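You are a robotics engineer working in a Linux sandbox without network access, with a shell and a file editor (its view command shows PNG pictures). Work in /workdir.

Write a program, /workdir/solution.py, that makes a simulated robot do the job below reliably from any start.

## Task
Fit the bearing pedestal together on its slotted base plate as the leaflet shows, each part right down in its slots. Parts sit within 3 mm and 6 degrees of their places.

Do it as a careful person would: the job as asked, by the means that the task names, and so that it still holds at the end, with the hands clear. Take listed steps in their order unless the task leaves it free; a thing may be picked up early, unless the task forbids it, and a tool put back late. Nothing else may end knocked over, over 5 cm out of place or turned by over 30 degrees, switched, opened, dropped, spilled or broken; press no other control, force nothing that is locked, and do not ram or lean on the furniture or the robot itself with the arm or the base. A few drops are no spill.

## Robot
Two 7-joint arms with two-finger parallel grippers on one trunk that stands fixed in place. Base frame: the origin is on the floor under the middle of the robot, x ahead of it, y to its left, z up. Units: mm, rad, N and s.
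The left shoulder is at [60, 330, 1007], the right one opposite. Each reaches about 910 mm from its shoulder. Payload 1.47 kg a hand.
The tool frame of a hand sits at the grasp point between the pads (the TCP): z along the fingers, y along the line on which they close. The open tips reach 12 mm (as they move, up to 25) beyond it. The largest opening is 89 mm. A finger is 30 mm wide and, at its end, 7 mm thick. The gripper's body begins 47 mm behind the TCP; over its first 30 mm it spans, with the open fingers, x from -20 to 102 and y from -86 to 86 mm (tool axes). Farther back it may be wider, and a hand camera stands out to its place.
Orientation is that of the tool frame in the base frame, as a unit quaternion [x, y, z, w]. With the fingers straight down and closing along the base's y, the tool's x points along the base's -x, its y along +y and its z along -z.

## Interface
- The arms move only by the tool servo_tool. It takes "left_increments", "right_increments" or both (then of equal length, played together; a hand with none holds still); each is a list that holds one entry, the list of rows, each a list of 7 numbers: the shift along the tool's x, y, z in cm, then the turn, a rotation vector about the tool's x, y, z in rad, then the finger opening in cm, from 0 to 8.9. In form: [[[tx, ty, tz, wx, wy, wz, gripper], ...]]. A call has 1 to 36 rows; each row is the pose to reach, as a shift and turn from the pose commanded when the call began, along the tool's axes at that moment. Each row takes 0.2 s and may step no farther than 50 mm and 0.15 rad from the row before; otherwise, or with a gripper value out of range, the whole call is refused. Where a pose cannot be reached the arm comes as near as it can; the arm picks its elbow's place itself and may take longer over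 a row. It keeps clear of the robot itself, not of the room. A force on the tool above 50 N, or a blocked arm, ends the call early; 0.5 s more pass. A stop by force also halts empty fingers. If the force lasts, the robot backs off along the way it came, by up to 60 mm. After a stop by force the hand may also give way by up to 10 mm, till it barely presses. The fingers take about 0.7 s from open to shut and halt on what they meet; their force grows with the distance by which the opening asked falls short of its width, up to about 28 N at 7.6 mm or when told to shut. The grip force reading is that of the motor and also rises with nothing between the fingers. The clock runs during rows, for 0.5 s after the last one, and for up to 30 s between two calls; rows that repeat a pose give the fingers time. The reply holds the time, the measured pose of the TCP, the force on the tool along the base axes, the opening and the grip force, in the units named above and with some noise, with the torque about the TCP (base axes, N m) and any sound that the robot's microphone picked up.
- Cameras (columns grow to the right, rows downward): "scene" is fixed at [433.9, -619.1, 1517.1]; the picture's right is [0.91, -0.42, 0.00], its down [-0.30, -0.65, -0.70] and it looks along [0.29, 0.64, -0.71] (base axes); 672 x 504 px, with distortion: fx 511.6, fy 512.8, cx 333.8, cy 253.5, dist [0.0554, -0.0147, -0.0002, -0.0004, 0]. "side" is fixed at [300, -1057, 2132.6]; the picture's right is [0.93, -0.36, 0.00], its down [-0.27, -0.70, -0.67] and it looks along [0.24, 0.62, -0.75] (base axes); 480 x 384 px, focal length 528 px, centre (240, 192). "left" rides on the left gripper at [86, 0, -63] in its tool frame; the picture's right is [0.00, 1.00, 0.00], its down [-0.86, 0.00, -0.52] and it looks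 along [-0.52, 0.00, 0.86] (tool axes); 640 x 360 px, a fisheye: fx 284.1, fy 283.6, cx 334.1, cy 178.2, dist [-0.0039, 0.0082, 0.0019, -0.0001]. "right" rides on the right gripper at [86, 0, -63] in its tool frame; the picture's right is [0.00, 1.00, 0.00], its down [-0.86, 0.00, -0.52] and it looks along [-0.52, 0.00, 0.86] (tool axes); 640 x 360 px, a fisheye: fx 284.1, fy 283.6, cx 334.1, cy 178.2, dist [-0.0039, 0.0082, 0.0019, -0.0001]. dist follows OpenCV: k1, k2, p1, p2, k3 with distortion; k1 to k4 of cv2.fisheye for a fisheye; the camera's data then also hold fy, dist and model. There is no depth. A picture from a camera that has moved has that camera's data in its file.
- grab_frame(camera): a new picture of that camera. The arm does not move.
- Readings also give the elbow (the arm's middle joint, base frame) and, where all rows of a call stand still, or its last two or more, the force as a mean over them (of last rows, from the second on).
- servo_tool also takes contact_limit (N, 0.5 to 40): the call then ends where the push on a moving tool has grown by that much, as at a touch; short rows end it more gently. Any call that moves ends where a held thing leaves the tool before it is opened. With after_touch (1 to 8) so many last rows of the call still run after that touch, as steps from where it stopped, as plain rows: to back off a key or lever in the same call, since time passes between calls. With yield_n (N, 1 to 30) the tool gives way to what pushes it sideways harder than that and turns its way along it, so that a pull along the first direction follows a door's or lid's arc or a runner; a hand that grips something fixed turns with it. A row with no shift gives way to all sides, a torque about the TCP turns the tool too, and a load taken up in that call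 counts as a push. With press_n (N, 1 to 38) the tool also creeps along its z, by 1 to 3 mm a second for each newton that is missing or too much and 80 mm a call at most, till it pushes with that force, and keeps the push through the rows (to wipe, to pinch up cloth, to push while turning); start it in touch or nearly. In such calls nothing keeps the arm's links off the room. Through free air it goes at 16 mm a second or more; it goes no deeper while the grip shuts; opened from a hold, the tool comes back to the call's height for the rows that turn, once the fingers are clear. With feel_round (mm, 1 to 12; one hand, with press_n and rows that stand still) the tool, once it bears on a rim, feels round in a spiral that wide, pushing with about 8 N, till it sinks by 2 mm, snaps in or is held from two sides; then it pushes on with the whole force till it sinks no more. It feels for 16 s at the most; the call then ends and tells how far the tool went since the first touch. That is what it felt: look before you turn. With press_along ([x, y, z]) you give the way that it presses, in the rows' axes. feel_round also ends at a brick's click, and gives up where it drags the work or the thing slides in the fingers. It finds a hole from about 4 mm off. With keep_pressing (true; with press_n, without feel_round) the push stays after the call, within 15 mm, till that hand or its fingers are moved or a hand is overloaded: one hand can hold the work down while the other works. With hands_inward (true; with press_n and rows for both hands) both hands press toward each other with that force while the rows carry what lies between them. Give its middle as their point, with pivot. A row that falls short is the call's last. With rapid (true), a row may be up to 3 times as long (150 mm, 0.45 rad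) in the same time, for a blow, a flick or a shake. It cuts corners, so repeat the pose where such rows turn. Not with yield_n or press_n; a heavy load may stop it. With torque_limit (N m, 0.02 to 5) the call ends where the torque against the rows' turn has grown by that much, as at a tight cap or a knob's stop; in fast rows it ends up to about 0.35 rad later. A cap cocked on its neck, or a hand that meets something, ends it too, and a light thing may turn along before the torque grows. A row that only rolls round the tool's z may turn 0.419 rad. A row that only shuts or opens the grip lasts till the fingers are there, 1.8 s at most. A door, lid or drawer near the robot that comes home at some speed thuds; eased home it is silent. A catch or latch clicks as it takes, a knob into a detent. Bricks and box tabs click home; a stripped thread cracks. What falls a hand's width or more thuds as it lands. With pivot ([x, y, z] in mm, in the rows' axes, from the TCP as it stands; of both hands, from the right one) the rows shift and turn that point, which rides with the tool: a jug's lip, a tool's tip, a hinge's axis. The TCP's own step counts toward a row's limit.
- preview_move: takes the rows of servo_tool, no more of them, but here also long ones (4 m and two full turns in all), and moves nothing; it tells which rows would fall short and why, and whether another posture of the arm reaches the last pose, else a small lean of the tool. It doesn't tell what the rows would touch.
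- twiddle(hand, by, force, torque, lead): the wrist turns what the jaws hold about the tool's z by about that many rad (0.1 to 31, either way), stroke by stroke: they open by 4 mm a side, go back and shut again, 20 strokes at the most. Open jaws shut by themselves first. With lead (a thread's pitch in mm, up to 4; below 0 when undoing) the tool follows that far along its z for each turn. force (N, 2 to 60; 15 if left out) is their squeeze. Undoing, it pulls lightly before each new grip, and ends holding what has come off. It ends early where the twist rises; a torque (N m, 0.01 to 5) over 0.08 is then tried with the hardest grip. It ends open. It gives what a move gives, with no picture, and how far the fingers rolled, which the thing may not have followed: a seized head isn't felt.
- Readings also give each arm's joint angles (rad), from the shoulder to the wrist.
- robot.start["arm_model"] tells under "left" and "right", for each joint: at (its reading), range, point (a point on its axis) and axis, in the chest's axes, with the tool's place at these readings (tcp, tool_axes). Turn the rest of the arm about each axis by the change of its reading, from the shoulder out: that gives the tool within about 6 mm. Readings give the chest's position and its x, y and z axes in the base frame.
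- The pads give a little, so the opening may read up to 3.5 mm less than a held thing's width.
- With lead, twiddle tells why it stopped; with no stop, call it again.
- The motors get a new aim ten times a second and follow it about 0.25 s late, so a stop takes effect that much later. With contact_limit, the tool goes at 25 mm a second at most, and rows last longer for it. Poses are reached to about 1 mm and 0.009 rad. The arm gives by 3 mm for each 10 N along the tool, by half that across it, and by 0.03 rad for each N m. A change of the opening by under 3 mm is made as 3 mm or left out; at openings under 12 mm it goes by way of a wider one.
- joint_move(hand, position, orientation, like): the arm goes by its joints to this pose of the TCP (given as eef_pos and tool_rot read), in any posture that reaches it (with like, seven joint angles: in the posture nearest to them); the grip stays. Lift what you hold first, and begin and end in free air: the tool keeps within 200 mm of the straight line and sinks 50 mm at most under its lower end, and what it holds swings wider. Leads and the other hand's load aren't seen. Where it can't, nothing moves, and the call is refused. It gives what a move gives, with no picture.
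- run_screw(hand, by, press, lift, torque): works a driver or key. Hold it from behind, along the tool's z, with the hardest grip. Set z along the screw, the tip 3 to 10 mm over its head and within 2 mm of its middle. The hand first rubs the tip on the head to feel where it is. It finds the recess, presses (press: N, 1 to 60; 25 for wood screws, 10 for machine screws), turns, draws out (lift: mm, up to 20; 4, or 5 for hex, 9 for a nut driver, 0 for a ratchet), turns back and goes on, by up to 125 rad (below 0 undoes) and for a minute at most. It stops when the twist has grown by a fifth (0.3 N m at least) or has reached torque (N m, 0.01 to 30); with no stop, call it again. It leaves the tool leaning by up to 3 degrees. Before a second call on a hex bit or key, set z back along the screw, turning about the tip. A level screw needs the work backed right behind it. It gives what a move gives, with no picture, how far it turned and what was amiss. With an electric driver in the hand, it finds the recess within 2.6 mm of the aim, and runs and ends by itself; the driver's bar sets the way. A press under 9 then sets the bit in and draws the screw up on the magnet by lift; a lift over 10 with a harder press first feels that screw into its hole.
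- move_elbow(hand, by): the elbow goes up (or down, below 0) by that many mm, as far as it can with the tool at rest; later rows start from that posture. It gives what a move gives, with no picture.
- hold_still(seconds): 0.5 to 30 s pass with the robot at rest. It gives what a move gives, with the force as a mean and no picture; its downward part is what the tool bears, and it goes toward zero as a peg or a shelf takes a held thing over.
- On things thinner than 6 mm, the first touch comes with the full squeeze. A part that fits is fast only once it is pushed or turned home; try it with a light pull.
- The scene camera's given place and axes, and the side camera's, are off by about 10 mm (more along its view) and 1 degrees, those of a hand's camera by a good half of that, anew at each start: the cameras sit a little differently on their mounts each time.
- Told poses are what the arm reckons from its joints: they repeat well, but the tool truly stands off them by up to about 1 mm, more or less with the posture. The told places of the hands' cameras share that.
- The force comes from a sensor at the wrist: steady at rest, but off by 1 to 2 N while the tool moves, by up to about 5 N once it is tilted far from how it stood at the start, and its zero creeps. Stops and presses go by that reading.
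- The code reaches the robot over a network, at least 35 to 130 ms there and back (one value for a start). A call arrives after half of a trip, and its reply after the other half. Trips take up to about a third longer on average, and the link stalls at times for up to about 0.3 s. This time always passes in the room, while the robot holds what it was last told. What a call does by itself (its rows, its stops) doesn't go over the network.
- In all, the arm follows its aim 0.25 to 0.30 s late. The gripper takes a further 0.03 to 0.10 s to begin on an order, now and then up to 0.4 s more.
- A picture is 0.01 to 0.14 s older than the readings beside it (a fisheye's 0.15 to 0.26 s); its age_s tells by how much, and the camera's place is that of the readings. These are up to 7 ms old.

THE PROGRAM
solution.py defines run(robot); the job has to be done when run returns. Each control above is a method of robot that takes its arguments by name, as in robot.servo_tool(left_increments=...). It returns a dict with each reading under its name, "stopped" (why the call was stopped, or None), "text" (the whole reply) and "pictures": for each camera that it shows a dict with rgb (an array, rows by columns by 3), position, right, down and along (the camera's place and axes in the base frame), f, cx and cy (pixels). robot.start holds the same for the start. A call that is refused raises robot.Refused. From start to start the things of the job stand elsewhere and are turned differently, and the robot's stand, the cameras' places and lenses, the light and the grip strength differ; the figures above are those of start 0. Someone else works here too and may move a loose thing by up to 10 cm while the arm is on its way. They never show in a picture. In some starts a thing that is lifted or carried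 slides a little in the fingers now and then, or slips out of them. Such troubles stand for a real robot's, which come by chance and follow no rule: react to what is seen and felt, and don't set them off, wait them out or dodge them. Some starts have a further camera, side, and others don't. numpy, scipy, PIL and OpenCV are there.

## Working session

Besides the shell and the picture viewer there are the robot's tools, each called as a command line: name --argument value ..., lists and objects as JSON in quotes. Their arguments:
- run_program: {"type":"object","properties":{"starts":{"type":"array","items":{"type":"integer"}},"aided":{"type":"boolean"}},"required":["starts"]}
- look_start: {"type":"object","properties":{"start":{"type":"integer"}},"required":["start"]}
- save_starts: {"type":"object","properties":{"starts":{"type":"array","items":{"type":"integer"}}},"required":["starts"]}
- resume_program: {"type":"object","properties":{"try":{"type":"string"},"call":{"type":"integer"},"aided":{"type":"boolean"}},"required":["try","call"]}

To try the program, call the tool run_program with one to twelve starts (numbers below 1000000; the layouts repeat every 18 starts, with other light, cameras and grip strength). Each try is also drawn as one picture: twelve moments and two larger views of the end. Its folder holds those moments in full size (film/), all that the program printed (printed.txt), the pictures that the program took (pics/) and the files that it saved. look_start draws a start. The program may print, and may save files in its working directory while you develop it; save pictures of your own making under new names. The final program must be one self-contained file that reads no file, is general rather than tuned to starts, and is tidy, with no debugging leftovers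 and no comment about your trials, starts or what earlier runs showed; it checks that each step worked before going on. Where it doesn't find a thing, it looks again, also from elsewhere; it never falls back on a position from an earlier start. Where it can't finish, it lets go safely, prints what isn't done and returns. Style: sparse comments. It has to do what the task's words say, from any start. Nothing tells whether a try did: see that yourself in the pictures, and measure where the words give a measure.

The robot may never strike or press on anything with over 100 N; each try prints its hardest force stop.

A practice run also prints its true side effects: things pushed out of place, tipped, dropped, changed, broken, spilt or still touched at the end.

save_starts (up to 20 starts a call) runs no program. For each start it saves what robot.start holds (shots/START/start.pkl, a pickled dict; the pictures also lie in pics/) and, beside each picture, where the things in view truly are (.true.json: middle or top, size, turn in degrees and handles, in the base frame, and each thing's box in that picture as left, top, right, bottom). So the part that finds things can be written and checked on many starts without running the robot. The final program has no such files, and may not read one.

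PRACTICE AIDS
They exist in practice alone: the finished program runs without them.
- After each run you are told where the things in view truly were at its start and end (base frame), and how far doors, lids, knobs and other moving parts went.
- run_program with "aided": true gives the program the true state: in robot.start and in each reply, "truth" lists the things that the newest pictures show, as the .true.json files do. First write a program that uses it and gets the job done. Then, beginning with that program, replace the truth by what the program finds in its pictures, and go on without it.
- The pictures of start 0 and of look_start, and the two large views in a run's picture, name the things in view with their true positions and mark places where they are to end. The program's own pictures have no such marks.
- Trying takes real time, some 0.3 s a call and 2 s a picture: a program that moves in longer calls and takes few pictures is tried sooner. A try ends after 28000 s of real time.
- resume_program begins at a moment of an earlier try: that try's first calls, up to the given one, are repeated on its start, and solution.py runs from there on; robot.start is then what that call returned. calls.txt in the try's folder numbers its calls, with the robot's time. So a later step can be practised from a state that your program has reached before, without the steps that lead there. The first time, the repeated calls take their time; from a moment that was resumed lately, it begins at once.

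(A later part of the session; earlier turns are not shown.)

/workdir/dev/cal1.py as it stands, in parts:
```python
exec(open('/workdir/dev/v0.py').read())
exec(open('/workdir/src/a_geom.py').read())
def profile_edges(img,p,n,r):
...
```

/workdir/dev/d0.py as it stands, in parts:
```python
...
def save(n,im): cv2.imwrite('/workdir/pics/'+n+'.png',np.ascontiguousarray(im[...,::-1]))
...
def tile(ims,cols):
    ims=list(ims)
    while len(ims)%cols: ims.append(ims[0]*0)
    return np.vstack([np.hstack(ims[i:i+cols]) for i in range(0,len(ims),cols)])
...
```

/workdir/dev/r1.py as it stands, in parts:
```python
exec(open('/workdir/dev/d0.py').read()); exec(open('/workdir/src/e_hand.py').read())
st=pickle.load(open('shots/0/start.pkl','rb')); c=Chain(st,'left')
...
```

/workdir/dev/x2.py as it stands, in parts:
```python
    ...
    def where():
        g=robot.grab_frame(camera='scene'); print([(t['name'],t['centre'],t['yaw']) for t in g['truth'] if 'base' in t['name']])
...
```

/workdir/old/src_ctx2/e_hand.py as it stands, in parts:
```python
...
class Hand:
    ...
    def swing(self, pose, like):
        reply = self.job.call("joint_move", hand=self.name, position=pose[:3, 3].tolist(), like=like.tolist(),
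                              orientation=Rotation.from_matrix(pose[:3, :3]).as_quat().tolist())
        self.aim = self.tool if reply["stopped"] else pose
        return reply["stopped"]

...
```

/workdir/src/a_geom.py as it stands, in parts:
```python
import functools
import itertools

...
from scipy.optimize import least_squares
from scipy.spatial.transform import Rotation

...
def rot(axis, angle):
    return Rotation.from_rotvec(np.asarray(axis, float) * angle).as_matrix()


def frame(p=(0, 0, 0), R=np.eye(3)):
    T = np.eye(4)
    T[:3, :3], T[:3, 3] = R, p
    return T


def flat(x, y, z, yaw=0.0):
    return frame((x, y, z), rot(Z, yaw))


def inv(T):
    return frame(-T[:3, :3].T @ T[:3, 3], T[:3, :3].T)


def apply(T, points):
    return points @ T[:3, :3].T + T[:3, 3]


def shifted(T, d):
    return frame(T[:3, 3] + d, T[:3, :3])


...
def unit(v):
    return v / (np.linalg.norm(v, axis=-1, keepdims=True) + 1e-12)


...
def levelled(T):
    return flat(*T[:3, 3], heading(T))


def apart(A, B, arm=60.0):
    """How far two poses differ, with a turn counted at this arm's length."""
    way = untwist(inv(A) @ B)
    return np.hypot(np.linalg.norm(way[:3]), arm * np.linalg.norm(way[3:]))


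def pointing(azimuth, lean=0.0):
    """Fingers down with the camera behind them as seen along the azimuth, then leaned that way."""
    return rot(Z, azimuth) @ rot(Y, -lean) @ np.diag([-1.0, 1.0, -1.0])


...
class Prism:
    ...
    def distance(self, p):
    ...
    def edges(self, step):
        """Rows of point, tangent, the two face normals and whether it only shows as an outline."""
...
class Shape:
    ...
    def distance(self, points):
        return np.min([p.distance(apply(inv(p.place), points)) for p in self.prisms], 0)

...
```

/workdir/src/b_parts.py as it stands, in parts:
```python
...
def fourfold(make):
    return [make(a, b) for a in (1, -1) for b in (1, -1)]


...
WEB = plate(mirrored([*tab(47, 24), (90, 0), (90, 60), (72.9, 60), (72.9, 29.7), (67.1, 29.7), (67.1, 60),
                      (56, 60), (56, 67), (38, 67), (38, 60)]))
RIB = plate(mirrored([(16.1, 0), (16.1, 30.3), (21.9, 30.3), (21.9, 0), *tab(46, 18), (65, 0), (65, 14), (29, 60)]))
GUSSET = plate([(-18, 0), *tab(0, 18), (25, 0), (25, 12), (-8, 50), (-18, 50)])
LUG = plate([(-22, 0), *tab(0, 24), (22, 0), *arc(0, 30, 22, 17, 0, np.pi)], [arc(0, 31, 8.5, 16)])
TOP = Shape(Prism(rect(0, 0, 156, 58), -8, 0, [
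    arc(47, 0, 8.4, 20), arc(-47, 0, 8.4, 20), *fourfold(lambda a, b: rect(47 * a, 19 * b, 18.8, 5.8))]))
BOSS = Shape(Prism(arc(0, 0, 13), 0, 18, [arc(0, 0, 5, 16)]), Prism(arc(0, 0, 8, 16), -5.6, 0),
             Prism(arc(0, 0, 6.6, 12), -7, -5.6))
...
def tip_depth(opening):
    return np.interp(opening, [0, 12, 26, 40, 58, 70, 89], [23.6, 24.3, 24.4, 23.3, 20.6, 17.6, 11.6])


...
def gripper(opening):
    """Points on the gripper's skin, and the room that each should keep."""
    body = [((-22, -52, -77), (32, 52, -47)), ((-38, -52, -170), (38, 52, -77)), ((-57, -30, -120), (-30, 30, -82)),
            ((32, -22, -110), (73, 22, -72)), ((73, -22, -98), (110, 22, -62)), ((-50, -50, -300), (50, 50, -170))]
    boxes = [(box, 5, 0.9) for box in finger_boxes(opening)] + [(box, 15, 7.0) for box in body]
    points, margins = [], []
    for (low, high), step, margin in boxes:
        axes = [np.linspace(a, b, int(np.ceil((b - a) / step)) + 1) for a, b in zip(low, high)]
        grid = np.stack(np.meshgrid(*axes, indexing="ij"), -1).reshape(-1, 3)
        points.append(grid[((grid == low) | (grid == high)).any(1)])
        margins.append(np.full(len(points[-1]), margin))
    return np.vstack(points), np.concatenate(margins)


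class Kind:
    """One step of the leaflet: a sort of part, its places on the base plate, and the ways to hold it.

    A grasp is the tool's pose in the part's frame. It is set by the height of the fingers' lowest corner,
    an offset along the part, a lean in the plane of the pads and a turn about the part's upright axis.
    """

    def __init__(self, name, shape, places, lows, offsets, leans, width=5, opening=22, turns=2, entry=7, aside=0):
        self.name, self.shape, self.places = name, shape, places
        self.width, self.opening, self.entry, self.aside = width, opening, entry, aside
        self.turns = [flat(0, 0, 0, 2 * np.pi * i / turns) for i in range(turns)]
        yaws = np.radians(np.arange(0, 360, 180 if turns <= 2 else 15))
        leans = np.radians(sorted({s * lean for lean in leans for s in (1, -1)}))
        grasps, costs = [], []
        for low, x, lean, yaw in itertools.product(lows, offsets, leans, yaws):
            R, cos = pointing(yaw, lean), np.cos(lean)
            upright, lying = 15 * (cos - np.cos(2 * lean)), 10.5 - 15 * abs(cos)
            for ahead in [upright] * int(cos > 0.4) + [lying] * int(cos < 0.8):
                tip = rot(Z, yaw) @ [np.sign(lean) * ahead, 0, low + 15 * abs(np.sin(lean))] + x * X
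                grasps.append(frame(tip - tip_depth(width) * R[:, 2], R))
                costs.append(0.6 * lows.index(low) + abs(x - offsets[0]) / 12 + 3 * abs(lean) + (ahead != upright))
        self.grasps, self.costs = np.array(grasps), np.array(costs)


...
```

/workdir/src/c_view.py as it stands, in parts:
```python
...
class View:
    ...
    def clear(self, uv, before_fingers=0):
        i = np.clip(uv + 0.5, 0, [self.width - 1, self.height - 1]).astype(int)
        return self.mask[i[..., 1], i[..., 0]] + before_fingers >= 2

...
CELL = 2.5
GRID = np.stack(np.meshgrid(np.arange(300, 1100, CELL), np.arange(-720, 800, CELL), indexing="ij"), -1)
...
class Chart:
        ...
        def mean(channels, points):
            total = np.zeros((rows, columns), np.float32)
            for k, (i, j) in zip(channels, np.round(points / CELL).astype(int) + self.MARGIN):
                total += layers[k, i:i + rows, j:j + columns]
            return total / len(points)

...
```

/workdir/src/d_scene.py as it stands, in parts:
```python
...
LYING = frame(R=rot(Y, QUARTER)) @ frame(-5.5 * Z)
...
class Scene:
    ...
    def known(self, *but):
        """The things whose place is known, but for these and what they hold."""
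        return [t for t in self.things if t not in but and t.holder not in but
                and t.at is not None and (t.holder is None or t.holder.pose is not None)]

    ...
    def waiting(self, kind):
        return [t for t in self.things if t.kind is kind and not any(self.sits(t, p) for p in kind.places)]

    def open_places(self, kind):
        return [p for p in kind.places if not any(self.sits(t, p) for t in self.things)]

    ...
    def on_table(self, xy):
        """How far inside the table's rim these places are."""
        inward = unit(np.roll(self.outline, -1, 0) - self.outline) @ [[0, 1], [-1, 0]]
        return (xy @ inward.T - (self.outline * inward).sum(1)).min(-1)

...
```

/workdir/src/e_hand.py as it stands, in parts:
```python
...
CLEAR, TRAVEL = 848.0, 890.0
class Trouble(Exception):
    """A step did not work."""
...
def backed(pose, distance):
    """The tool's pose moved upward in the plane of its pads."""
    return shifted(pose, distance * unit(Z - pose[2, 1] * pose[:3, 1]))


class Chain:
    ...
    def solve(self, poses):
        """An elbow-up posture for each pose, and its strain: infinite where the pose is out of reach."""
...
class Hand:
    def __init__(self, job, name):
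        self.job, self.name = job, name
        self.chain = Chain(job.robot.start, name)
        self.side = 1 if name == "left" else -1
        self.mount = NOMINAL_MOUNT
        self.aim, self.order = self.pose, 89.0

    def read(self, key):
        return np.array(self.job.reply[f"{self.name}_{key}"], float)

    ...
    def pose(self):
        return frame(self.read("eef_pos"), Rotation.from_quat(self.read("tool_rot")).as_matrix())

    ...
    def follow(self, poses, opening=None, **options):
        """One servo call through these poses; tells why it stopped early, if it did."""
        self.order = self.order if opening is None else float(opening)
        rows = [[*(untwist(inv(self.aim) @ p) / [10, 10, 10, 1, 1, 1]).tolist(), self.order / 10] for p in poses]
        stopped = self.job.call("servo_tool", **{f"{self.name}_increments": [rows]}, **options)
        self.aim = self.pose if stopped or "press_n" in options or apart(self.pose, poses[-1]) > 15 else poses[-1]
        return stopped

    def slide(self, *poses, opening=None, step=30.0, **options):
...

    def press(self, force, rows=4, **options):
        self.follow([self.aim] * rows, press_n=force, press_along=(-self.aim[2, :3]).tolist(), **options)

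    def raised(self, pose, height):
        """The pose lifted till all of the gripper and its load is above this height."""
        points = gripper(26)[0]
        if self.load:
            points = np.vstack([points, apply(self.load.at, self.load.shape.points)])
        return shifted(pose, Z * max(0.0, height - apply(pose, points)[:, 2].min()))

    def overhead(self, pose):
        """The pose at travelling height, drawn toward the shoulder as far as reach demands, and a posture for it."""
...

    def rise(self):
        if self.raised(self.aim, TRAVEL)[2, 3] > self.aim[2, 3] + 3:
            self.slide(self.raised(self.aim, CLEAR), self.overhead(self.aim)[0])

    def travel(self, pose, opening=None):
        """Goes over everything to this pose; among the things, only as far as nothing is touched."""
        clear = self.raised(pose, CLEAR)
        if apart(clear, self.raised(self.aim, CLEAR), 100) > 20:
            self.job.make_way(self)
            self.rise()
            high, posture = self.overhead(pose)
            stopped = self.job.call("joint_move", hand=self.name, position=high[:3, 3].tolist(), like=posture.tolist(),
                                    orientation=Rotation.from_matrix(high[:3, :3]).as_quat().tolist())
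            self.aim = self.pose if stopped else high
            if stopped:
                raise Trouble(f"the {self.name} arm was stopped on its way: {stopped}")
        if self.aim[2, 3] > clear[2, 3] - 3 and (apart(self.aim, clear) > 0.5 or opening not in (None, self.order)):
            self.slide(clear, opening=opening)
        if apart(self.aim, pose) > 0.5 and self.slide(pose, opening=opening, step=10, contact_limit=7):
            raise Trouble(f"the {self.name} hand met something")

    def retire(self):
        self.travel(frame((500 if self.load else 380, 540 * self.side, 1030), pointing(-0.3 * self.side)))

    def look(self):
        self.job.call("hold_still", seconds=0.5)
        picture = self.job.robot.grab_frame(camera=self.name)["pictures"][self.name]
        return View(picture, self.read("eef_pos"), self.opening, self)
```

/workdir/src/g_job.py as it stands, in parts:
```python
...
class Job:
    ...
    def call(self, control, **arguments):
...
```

```bash
cd /workdir; python - <<'EOF'
p='/workdir/src/a_geom.py'; s=open(p).read()
s=s.replace("import functools\n","import collections\nimport functools\n")
open(p,'w').write(s)

p='/workdir/src/b_parts.py'; s=open(p).read()
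a=s.index('class Kind:')
s=s[:a]+'''# A grasp's pose is that of the tool in the frame of the part.
Grasp = collections.namedtuple("Grasp", "pose width opening cost")


def grasp_at(tip, R, width, opening, cost):
    return Grasp(frame(tip - tip_depth(width) * R[:, 2], R), width, opening, cost)


def from_above(lows, offsets, leans, width, opening, yaws=(0, 180)):
    """Grasps by the height of the fingers' lowest corner, an offset, a lean in the pads' plane and a turn."""
    grasps = []
    leans = np.radians(sorted({sign * lean for lean in leans for sign in (1, -1)}))
    for low, x, lean, yaw in itertools.product(lows, offsets, leans, np.radians(yaws)):
        cos = np.cos(lean)
        upright, lying = 15 * (cos - np.cos(2 * lean)), 10.5 - 15 * abs(cos)
        for ahead in [upright] * int(cos > 0.4) + [lying] * int(cos < 0.8):
            tip = rot(Z, yaw) @ [np.sign(lean) * ahead, 0, low + 15 * abs(np.sin(lean))] + x * X
            cost = 0.6 * lows.index(low) + abs(x - offsets[0]) / 12 + 3 * abs(lean) + (ahead != upright)
            grasps.append(grasp_at(tip, pointing(yaw, lean), width, opening, cost))
    return grasps


def from_all_sides(prism):
    """Grasps of a plate, however it lies: by its faces, and across its edges."""
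    solid = np.argwhere(prism.field < 0)[::40, ::-1] / 4 + prism.corner
    centre, loop = solid.mean(0), prism.loops[0]
    rim = np.vstack([np.linspace(a, b, 2 + int(np.linalg.norm(b - a))) for a, b in zip(loop, np.roll(loop, -1, 0))])
    middle, thickness = np.r_[centre, (prism.low + prism.high) / 2], prism.high - prism.low
    grasps = []
    for angle, offset in itertools.product(np.radians(np.arange(0, 360, 15)), (0, 10, -10, 22, -22, 45, -45)):
        along, across = rot(Z, angle)[:, :2].T
        side, ahead = ((rim - centre) @ np.c_[across[:2], along[:2]]).T
        strip = np.abs(side - offset) < 15
        if np.sum(np.abs(side - offset) < 5) < 2:
            continue
        near, far = ahead[strip].min(), ahead[strip].max()
        for depth, flip in itertools.product((28, 16), (1, -1)):
            tip = middle + offset * across + (near + depth) * along
            if prism.distance(tip - 7 * along) < -1.5:
                cost = 2 + abs(offset) / 15 + (28 - depth) / 10 + max(0, -near - depth) / 40
                grasps.append(grasp_at(tip, np.c_[flip * np.cross(Z, along), flip * Z, along], thickness, thickness + 11, cost))
        one, other = side[strip & (ahead < near + 0.3)], side[strip & (ahead > far - 0.3)]
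        shared = min(one.max(), other.max()) - max(one.min(), other.min())
        if far - near > 78 or shared < -2 or max(np.ptp(one), np.ptp(other)) < 7 or abs(offset) > 30:
            continue
        contact = (min(one.max(), other.max()) + max(one.min(), other.min())) / 2
        for face, lean, short in itertools.product((1, -1), np.radians([0, 20, -20, 40, -40]), (0.9, 2.2)):
            R = rot(along, lean) @ np.c_[face * np.cross(Z, along), along, -face * Z]
            corner = -15 * np.sign(R[2, 0] * face) * R[:, 0] if lean else np.zeros(3)
            tip = middle + (contact if lean else offset) * across + (near + far) / 2 * along - corner
            cost = 2 + abs(contact) / 15 + 4 * abs(lean) + short + max(0, 12 - shared) / 12
            grasps.append(grasp_at(tip + face * (short - thickness / 2) * Z, R, round(far - near), round(far - near) + 8, cost))
    return [g._replace(pose=prism.place @ g.pose) for g in grasps]


class Kind:
    """One step of the leaflet: a sort of part, its places on the base plate, and the ways to hold it."""

    def __init__(self, name, shape, places, grasps, turns=2, entry=7, aside=0):
        self.name, self.shape, self.places, self.grasps, self.entry, self.aside = name, shape, places, grasps, entry, aside
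        self.turns = [flat(0, 0, 0, 2 * np.pi * i / turns) for i in range(turns)]
        self.plain = min(grasps, key=lambda g: g.cost).pose

    @functools.cached_property
    def all_grasps(self):
        return self.grasps + (from_all_sides(self.shape.prisms[0]) if self.shape is not BOSS else [])


QUARTER = np.pi / 2
WEBS = Kind("web", WEB, [flat(0, y, 0) for y in (19, -19)], from_above([30], [0, 12, -12], [0, 10, 20, 30], 5, 24))
GUSSETS = Kind("gusset", GUSSET, fourfold(lambda a, b: flat(24 * a, 40 * b, 0, b * QUARTER)),
               from_above([14, 22], [2, 6], [0, 10, 20], 5, 20), turns=1, aside=3)
RIBS = Kind("rib", RIB, [flat(x, 0, 0, QUARTER) for x in (70, -70)], from_above([36, 46], [0], [0, 5], 5, 22), entry=60)
LUGS = Kind("lug", LUG, [flat(x, 0, 0, QUARTER) for x in (116, -116)], from_above([22, 32], [0], [0, 10, 20, 30], 5, 18))
TOPS = Kind("top plate", TOP, [flat(0, 0, 68)], from_above([-6.6, -5, -3.6, -2.6], [0, 12, -12, 24, -24], [0, 10, 20], 58, 66))
BOSSES = Kind("boss", BOSS, [flat(x, 0, 68) for x in (47, -47)],
              from_above([4, 2], [0], range(0, 136, 15), 26, 40, range(0, 360, 15)), turns=12)
KINDS = [WEBS, GUSSETS, RIBS, LUGS, TOPS, BOSSES]
DRAGGING = from_above([12, 22, 32], [0], [0, 10, 20], 5, 18)
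'''
s=s.replace("boxes = [(box, 5, 0.9) for box","boxes = [(box, 5, 0.6) for box")
open(p,'w').write(s)
EOF
cat > src/f_plan.py <<'EOF'


# ---------------------------------------------------------------- planning

HOVER = 62.0
Move = collections.namedtuple("Move", "hand part grasp goal cost")


class Planner:
    def __init__(self, scene, hands):
        self.scene, self.hands = scene, hands

    def clearance(self, part, pose, grasp, carrier=None):
        """The least room that the gripper has as it takes or leaves the part at this pose."""
        others = [t for t in self.scene.known(part, carrier or part) if t.holder not in self.hands]
        least = np.inf
        for opening, rise in ((grasp.width, 0), *((grasp.opening, rise) for rise in (0, 8, 20, 40, 70))):
            points, margins = gripper(opening)
            points = apply(backed(pose @ grasp.pose, rise), points)
            least = min(least, (self.scene.gap(points, others) - margins).min())
            if least < 0 or part.shape.distance(apply(inv(pose), points[margins > 1])).min() < 3:
                return -1.0
        return least

    def stretch(self, hand, poses):
        """A cost that grows as the poses near the end of the arm's reach, and is infinite under the table's top."""
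        room = np.minimum(hand.chain.room(poses), hand.chain.room(poses + frame(HOVER * Z, np.zeros((3, 3)))) + 6)
        lowest = poses[..., 2, 3] + (poses[..., 2, :3] @ gripper(26)[0][::12].T).min(-1)
        possible = (room > 3) & (lowest > self.scene.table - 8) & (poses[..., 2, 2] < -0.2)
        return np.where(possible, (np.maximum(0, 35 - room) / 25) ** 2, np.inf)

    def effort(self, hand, part, pose, grasp, carrier=None):
        room, tool = self.clearance(part, pose, grasp, carrier), pose @ grasp.pose
        return np.inf if room < 0 else 0.3 * max(0.0, 3 - room) + hand.chain.solve([tool, backed(tool, 25)])[1].max()

    def choose(self, parts, goals, grasps, goal_costs=0.0, carrier=None):
        """The best way to bring one of these parts to one of these poses, if there is any."""
        goals, poses = np.array(goals), np.array([g.pose for g in grasps])
        ways, costs = [], []
        for part, hand in itertools.product(parts, self.hands):
            if part.holder is hand:
                options = [(hand.grasp._replace(pose=inv(part.at)), 0.0)]
            elif part.holder in self.hands or hand.load:
                continue
            else:
                options = zip(grasps, self.stretch(hand, part.pose @ poses))
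            for grasp, stretch in options:
                if np.isfinite(stretch):
                    ways.append((hand, part, grasp))
                    costs.append(grasp.cost + stretch + goal_costs + self.stretch(hand, goals @ grasp.pose))
        costs = np.reshape(costs, (len(ways), len(goals)))

        @functools.cache
        def taking(i):
            hand, part, grasp = ways[i]
            return 0.0 if part.holder is hand else self.effort(hand, part, part.pose, grasp)

        best, least, tried = None, np.inf, 0
        for i, k in zip(*np.unravel_index(np.argsort(costs, None), costs.shape)):
            if costs[i, k] >= least or tried > (400 if best is None else 40):
                break
            if costs[i, k] + taking(i) < least:
                tried += 1
                hand, part, grasp = ways[i]
                total = costs[i, k] + taking(i) + self.effort(hand, part, goals[k], grasp, carrier)
                if total < least:
                    best, least = Move(hand, part, grasp, goals[k], total), total
        return best

    def spots(self, part, reserved):
        """Poses at which the part can wait on the table, and how little each suits."""
        scene = self.scene
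        vacancy = scene.vacancy([(t.shape, t.pose) for t in scene.known(part) if t.holder not in self.hands] + reserved)
        places = GRID[::8, ::8].reshape(-1, 2)
        far = np.min([np.linalg.norm(places - hand.chain.points[0, :2], axis=1) for hand in self.hands], 0)
        rests = [(flat(0, 0, 0, yaw), 0.0) for yaw in np.radians(np.arange(0, 360, 30))]
        if part.kind is BOSSES and part.pose[2, 2] < 0.5:
            rests += [(flat(0, 0, 0, yaw) @ LYING @ turn, 4 + np.cos(yaw))
                      for yaw in np.radians(np.arange(90, 271, 45)) for turn in BOSSES.turns]
        poses, costs = [], []
        for rest, extra in rests:
            points = apply(rest, part.shape.points)
            outline = places[:, None] + points[::1 + len(points) // 50, :2]
            gap, inside = vacancy(outline).min(1), scene.on_table(outline).min(1)
            cost = (np.maximum(0, 45 - gap) / 12 + np.maximum(0, 45 - inside) / 20 + np.maximum(0, far - 620) / 25
                    + np.linalg.norm(places - part.pose[:2, 3], axis=1) / 300 + extra)
            cost[(gap < 14) | (inside < 8) | (far > 690)] = np.inf
            for i in np.argsort(cost)[:6]:
                if np.isfinite(cost[i]):
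                    poses.append(shifted(rest, [*places[i], scene.table - points[:, 2].min()]))
                    costs.append(cost[i])
        return poses, np.array(costs)

    def needs(self, holder):
        """The plain tool poses at which the remaining work on this holder is done, each with its hand."""
        scene, needs = self.scene, []
        for kind in KINDS[:-1]:
            parts = [t for t in scene.waiting(kind) if t in scene.known() and holder in (scene.base, t.holder)]
            if parts:
                picks = np.array([levelled(t.pose) @ kind.plain for t in parts])
                hand = max(self.hands, key=lambda h: h.chain.room(picks).min())
                poses = [holder.pose @ p @ kind.plain for p in scene.open_places(kind)] if holder is scene.base else picks
                needs += [(hand, backed(pose, 25)) for pose in poses]
        return needs

    def room(self, holder, shifts):
        moved = np.zeros((len(shifts), 4, 4))
        moved[:, :3, 3] = shifts
        return np.min([hand.chain.room(pose + moved) for hand, pose in self.needs(holder)] + [np.full(len(shifts), 16)], 0)

    def shift(self, holder):
        """The slide that brings the work on this holder within reach, and how far it nudges the plate rest."""
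        scene, now = self.scene, self.room(holder, [np.zeros(3)])[0]
        best, least = (np.zeros(3), 0.0), -8 * now - 45
        if now > 5:
            return best
        shifts = np.array([(x, y, 0.0) for x in range(-220, 61, 5) for y in range(-200, 201, 5)])
        length = np.linalg.norm(shifts, axis=1)
        costs = length - 8 * self.room(holder, shifts)
        walls = scene.vacancy([(t.shape, t.pose) for t in scene.known(holder, scene.rest) if t.kind is None])
        rest = scene.vacancy([(t.shape, t.pose) for t in scene.known() if t is scene.rest])
        rim = apply(holder.pose, holder.shape.points)[:, :2]
        for i in np.argsort(costs):
            if costs[i] >= least:
                break
            path = rim + np.linspace(0, 1, 2 + int(length[i] / 4))[:, None, None] * shifts[i, :2]
            if (scene.on_table(path[-1]).min() < -60 or scene.on_table(path[-1].mean(0)) < 70
                    or (walls(path) < np.minimum(walls(rim) - CELL, 9)).any()):
                continue
            nudge = length[i] * np.maximum.accumulate((rest(path) < CELL).any(1)).mean()
            if nudge < 36 and costs[i] + 3 * nudge < least:
                best, least = (shifts[i], nudge), costs[i] + 3 * nudge
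        return best

    def swept(self, holder, shift):
        return [(holder.shape, shifted(holder.pose, s * shift)) for s in np.linspace(0, 1, 2 + int(np.linalg.norm(shift) / 15))]

    def between_grippers(self, one, other):
        """The room between two grippers on one part, as the second comes and the first goes."""
        least = np.inf
        for a, b in ((one, other), (other, one)):
            still = cKDTree(apply(a.pose, gripper(a.width)[0]))
            for opening, back in ((b.width, 0), (b.opening, 0), (b.opening, 15), (b.opening, 40)):
                points, margins = gripper(opening)
                points = apply(b.pose @ frame(-back * Z), points)
                least = min(least, (still.query(points, distance_upper_bound=30)[0] - margins).min())
                if least < 5:
                    return least
        return least

    def meeting(self, giver, given, taken):
        """A pose of the part over the table at which both hands can hold it."""
        taker = self.hands[self.hands[0] is giver]
        across = unit(taken.pose[:3, 2] - given.pose[:3, 2]) * giver.side
        first = unit(np.cross(across, [0.3, 0.5, 0.8]))
        level = np.array([first, across, np.cross(first, across)])
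        centre = (given.pose[:3, 3] + taken.pose[:3, 3]) / 2
        poses = np.array([frame((x, 0, z), rot(X, roll) @ rot(Y, pitch) @ level) @ frame(-centre)
                          for x in (600, 660) for z in (960, 1010) for roll in (0, 0.3, -0.3)
                          for pitch in np.radians(np.arange(0, 360, 20))])
        cost = poses[:, 2, 3] / 100
        for hand, grasp in ((giver, given), (taker, taken)):
            for tools in (poses @ grasp.pose, poses @ grasp.pose @ frame(-HOVER * Z)):
                skins = gripper(40)[0][::8] @ tools[:, :3, :3].transpose(0, 2, 1) + tools[:, None, :3, 3]
                cost = cost + hand.chain.solve(tools)[1] + np.maximum(0, tools[:, 2, 2] + 0.5)
                cost[(skins[..., 2].min(1) < TRAVEL) | (skins[..., 0].max(1) > 780)] = np.inf
        return poses[cost.argmin()] if np.isfinite(cost.min()) else None
EOF
python - <<'EOF'
p='/workdir/src/a_geom.py'; s=open(p).read()
s=s.replace("from scipy.spatial.transform","from scipy.spatial import cKDTree\nfrom scipy.spatial.transform")
open(p,'w').write(s)
p='/workdir/src/e_hand.py'; s=open(p).read()
s=s.replace("self.aim, self.order = self.pose, 89.0","self.aim, self.order, self.grasp = self.pose, 89.0, None")
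s=s.replace('''        self.aim = self.pose if stopped or "press_n" in options or apart(self.pose, poses[-1]) > 15 else poses[-1]
        return stopped
''','''        line = unit(poses[-1][:3, 3] - self.aim[:3, 3])
        if stopped and "on the row's line" in stopped:
            self.aim = frame(self.aim[:3, 3] + line * (line @ (self.pose - self.aim)[:3, 3]), poses[-1][:3, :3])
        else:
            self.aim = self.pose if stopped or "press_n" in options or apart(self.pose, poses[-1]) > 15 else poses[-1]
        return stopped
''')
a=s.index('    def press(self'); b=s.index('    def raised(self')
s=s[:a]+'''    def push(self, pose, force, step=2):
        """Moves toward the pose till something bears the push, twice over; tells whether something did."""
        return all(self.slide(pose, step=step, contact_limit=limit) for limit in (force, force + 2))

    def feel(self):
        self.follow([self.aim] * 2, press_n=10, feel_round=3, press_along=(-self.aim[2, :3]).tolist())

'''+s[b:]
s=s.replace('''            high, posture = self.overhead(pose)
            stopped = self.job.call("joint_move", hand=self.name, position=high[:3, 3].tolist(), like=posture.tolist(),
                                    orientation=Rotation.from_matrix(high[:3, :3]).as_quat().tolist())
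            self.aim = self.pose if stopped else high
            if stopped:
                raise Trouble(f"the {self.name} arm was stopped on its way: {stopped}")
''','''            self.swing(*self.overhead(pose))
''')
s=s.replace('''    def rise(self):''','''    def swing(self, pose, posture):
        stopped = self.job.call("joint_move", hand=self.name, position=pose[:3, 3].tolist(), like=posture.tolist(),
                                orientation=Rotation.from_matrix(pose[:3, :3]).as_quat().tolist())
        self.aim = self.pose if stopped else pose
        if stopped:
            raise Trouble(f"the {self.name} arm was stopped on its way")

    def rise(self):''')
s=s.replace('''        if apart(self.aim, pose) > 0.5 and self.slide(pose, opening=opening, step=10, contact_limit=7):
            raise''','''        if apart(self.aim, pose) > 0.5 and self.push(pose, 6, step=10):
            raise''')
s=s.replace('''        if self.aim[2, 3] > clear[2, 3] - 3 and (apart(self.aim, clear) > 0.5 or opening not in (None, self.order)):
            self.slide(clear, opening=opening)
''','''        near = clear if self.aim[2, 3] > clear[2, 3] - 3 else self.aim
        if apart(self.aim, near) > 0.5 or opening not in (None, self.order):
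            self.slide(near, opening=opening)
''')
s=s.replace('''        self.travel(frame((500 if self.load else 380, 540 * self.side, 1030), pointing(-0.3 * self.side)))''','''        place = (580, 480 * self.side, 960) if self.load else (380, 540 * self.side, 1030)
        self.travel(frame(place, pointing(-0.3 * self.side)))''')
s=s.replace('''        self.job.call("hold_still", seconds=0.5)
''','''        self.job.call("hold_still", seconds=0.5)
        if apart(self.aim, self.pose) > 2:
            self.aim = self.pose
''')
open(p,'w').write(s)
EOF
cat > dev/q2.py <<'EOF'
exec(open('/workdir/dev/d1.py').read())
ims=[]
for K in KINDS[:-1]:
    t=time.time(); G=K.all_grasps[len(K.grasps):]; print(K.name,len(K.grasps),sum(g.width<9 for g in G),sum(g.width>9 for g in G),sorted({g.width for g in G}),round(time.time()-t,2))
    pr=K.shape.prisms[0]; im=np.full((330,500,3),255,np.uint8); px=lambda p:np.round(np.atleast_2d(p)[:,:2]*[2.4,-2.4]+[250,220]).astype(np.int32)
    cv2.polylines(im,[px(l) for l in pr.loops],True,(0,0,0))
    for g in G:
        T=inv(pr.place)@g.pose
        if g.width>9 and T[2,2]<-.99:
            for s in(1,-1): cv2.polylines(im,[px(apply(T,np.array([(-15,s*g.width/2,20),(15,s*g.width/2,20)])))],False,(255,0,0),2)
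        elif g.width>9 and T[2,2]<0:
            c=apply(T,np.array([(x,s*g.width/2,tip_depth(g.width)) for x in(15,-15) for s in(1,-1)])); c=c[np.argsort(c[:,2])[:2]]
            for p in px(c): cv2.circle(im,tuple(p.tolist()),4,(0,160,0),1)
        elif g.width<9: cv2.circle(im,tuple(px(apply(T,np.array([0,0,24.])))[0].tolist()),1,(0,0,255),-1)
    ims.append(im)
save('gr',tile(ims,3))
EOF
python dev/q2.py
```

```text
web 42 384 200 [5.0, 60, 67] 0.06
gusset 40 296 360 [5.0, 31, 42, 43, 54, 57] 0.07
rib 12 422 160 [5.0, 60] 0.06
lug 28 320 280 [5.0, 44, 59] 0.05
top plate 200 368 200 [8, 58] 0.06
```

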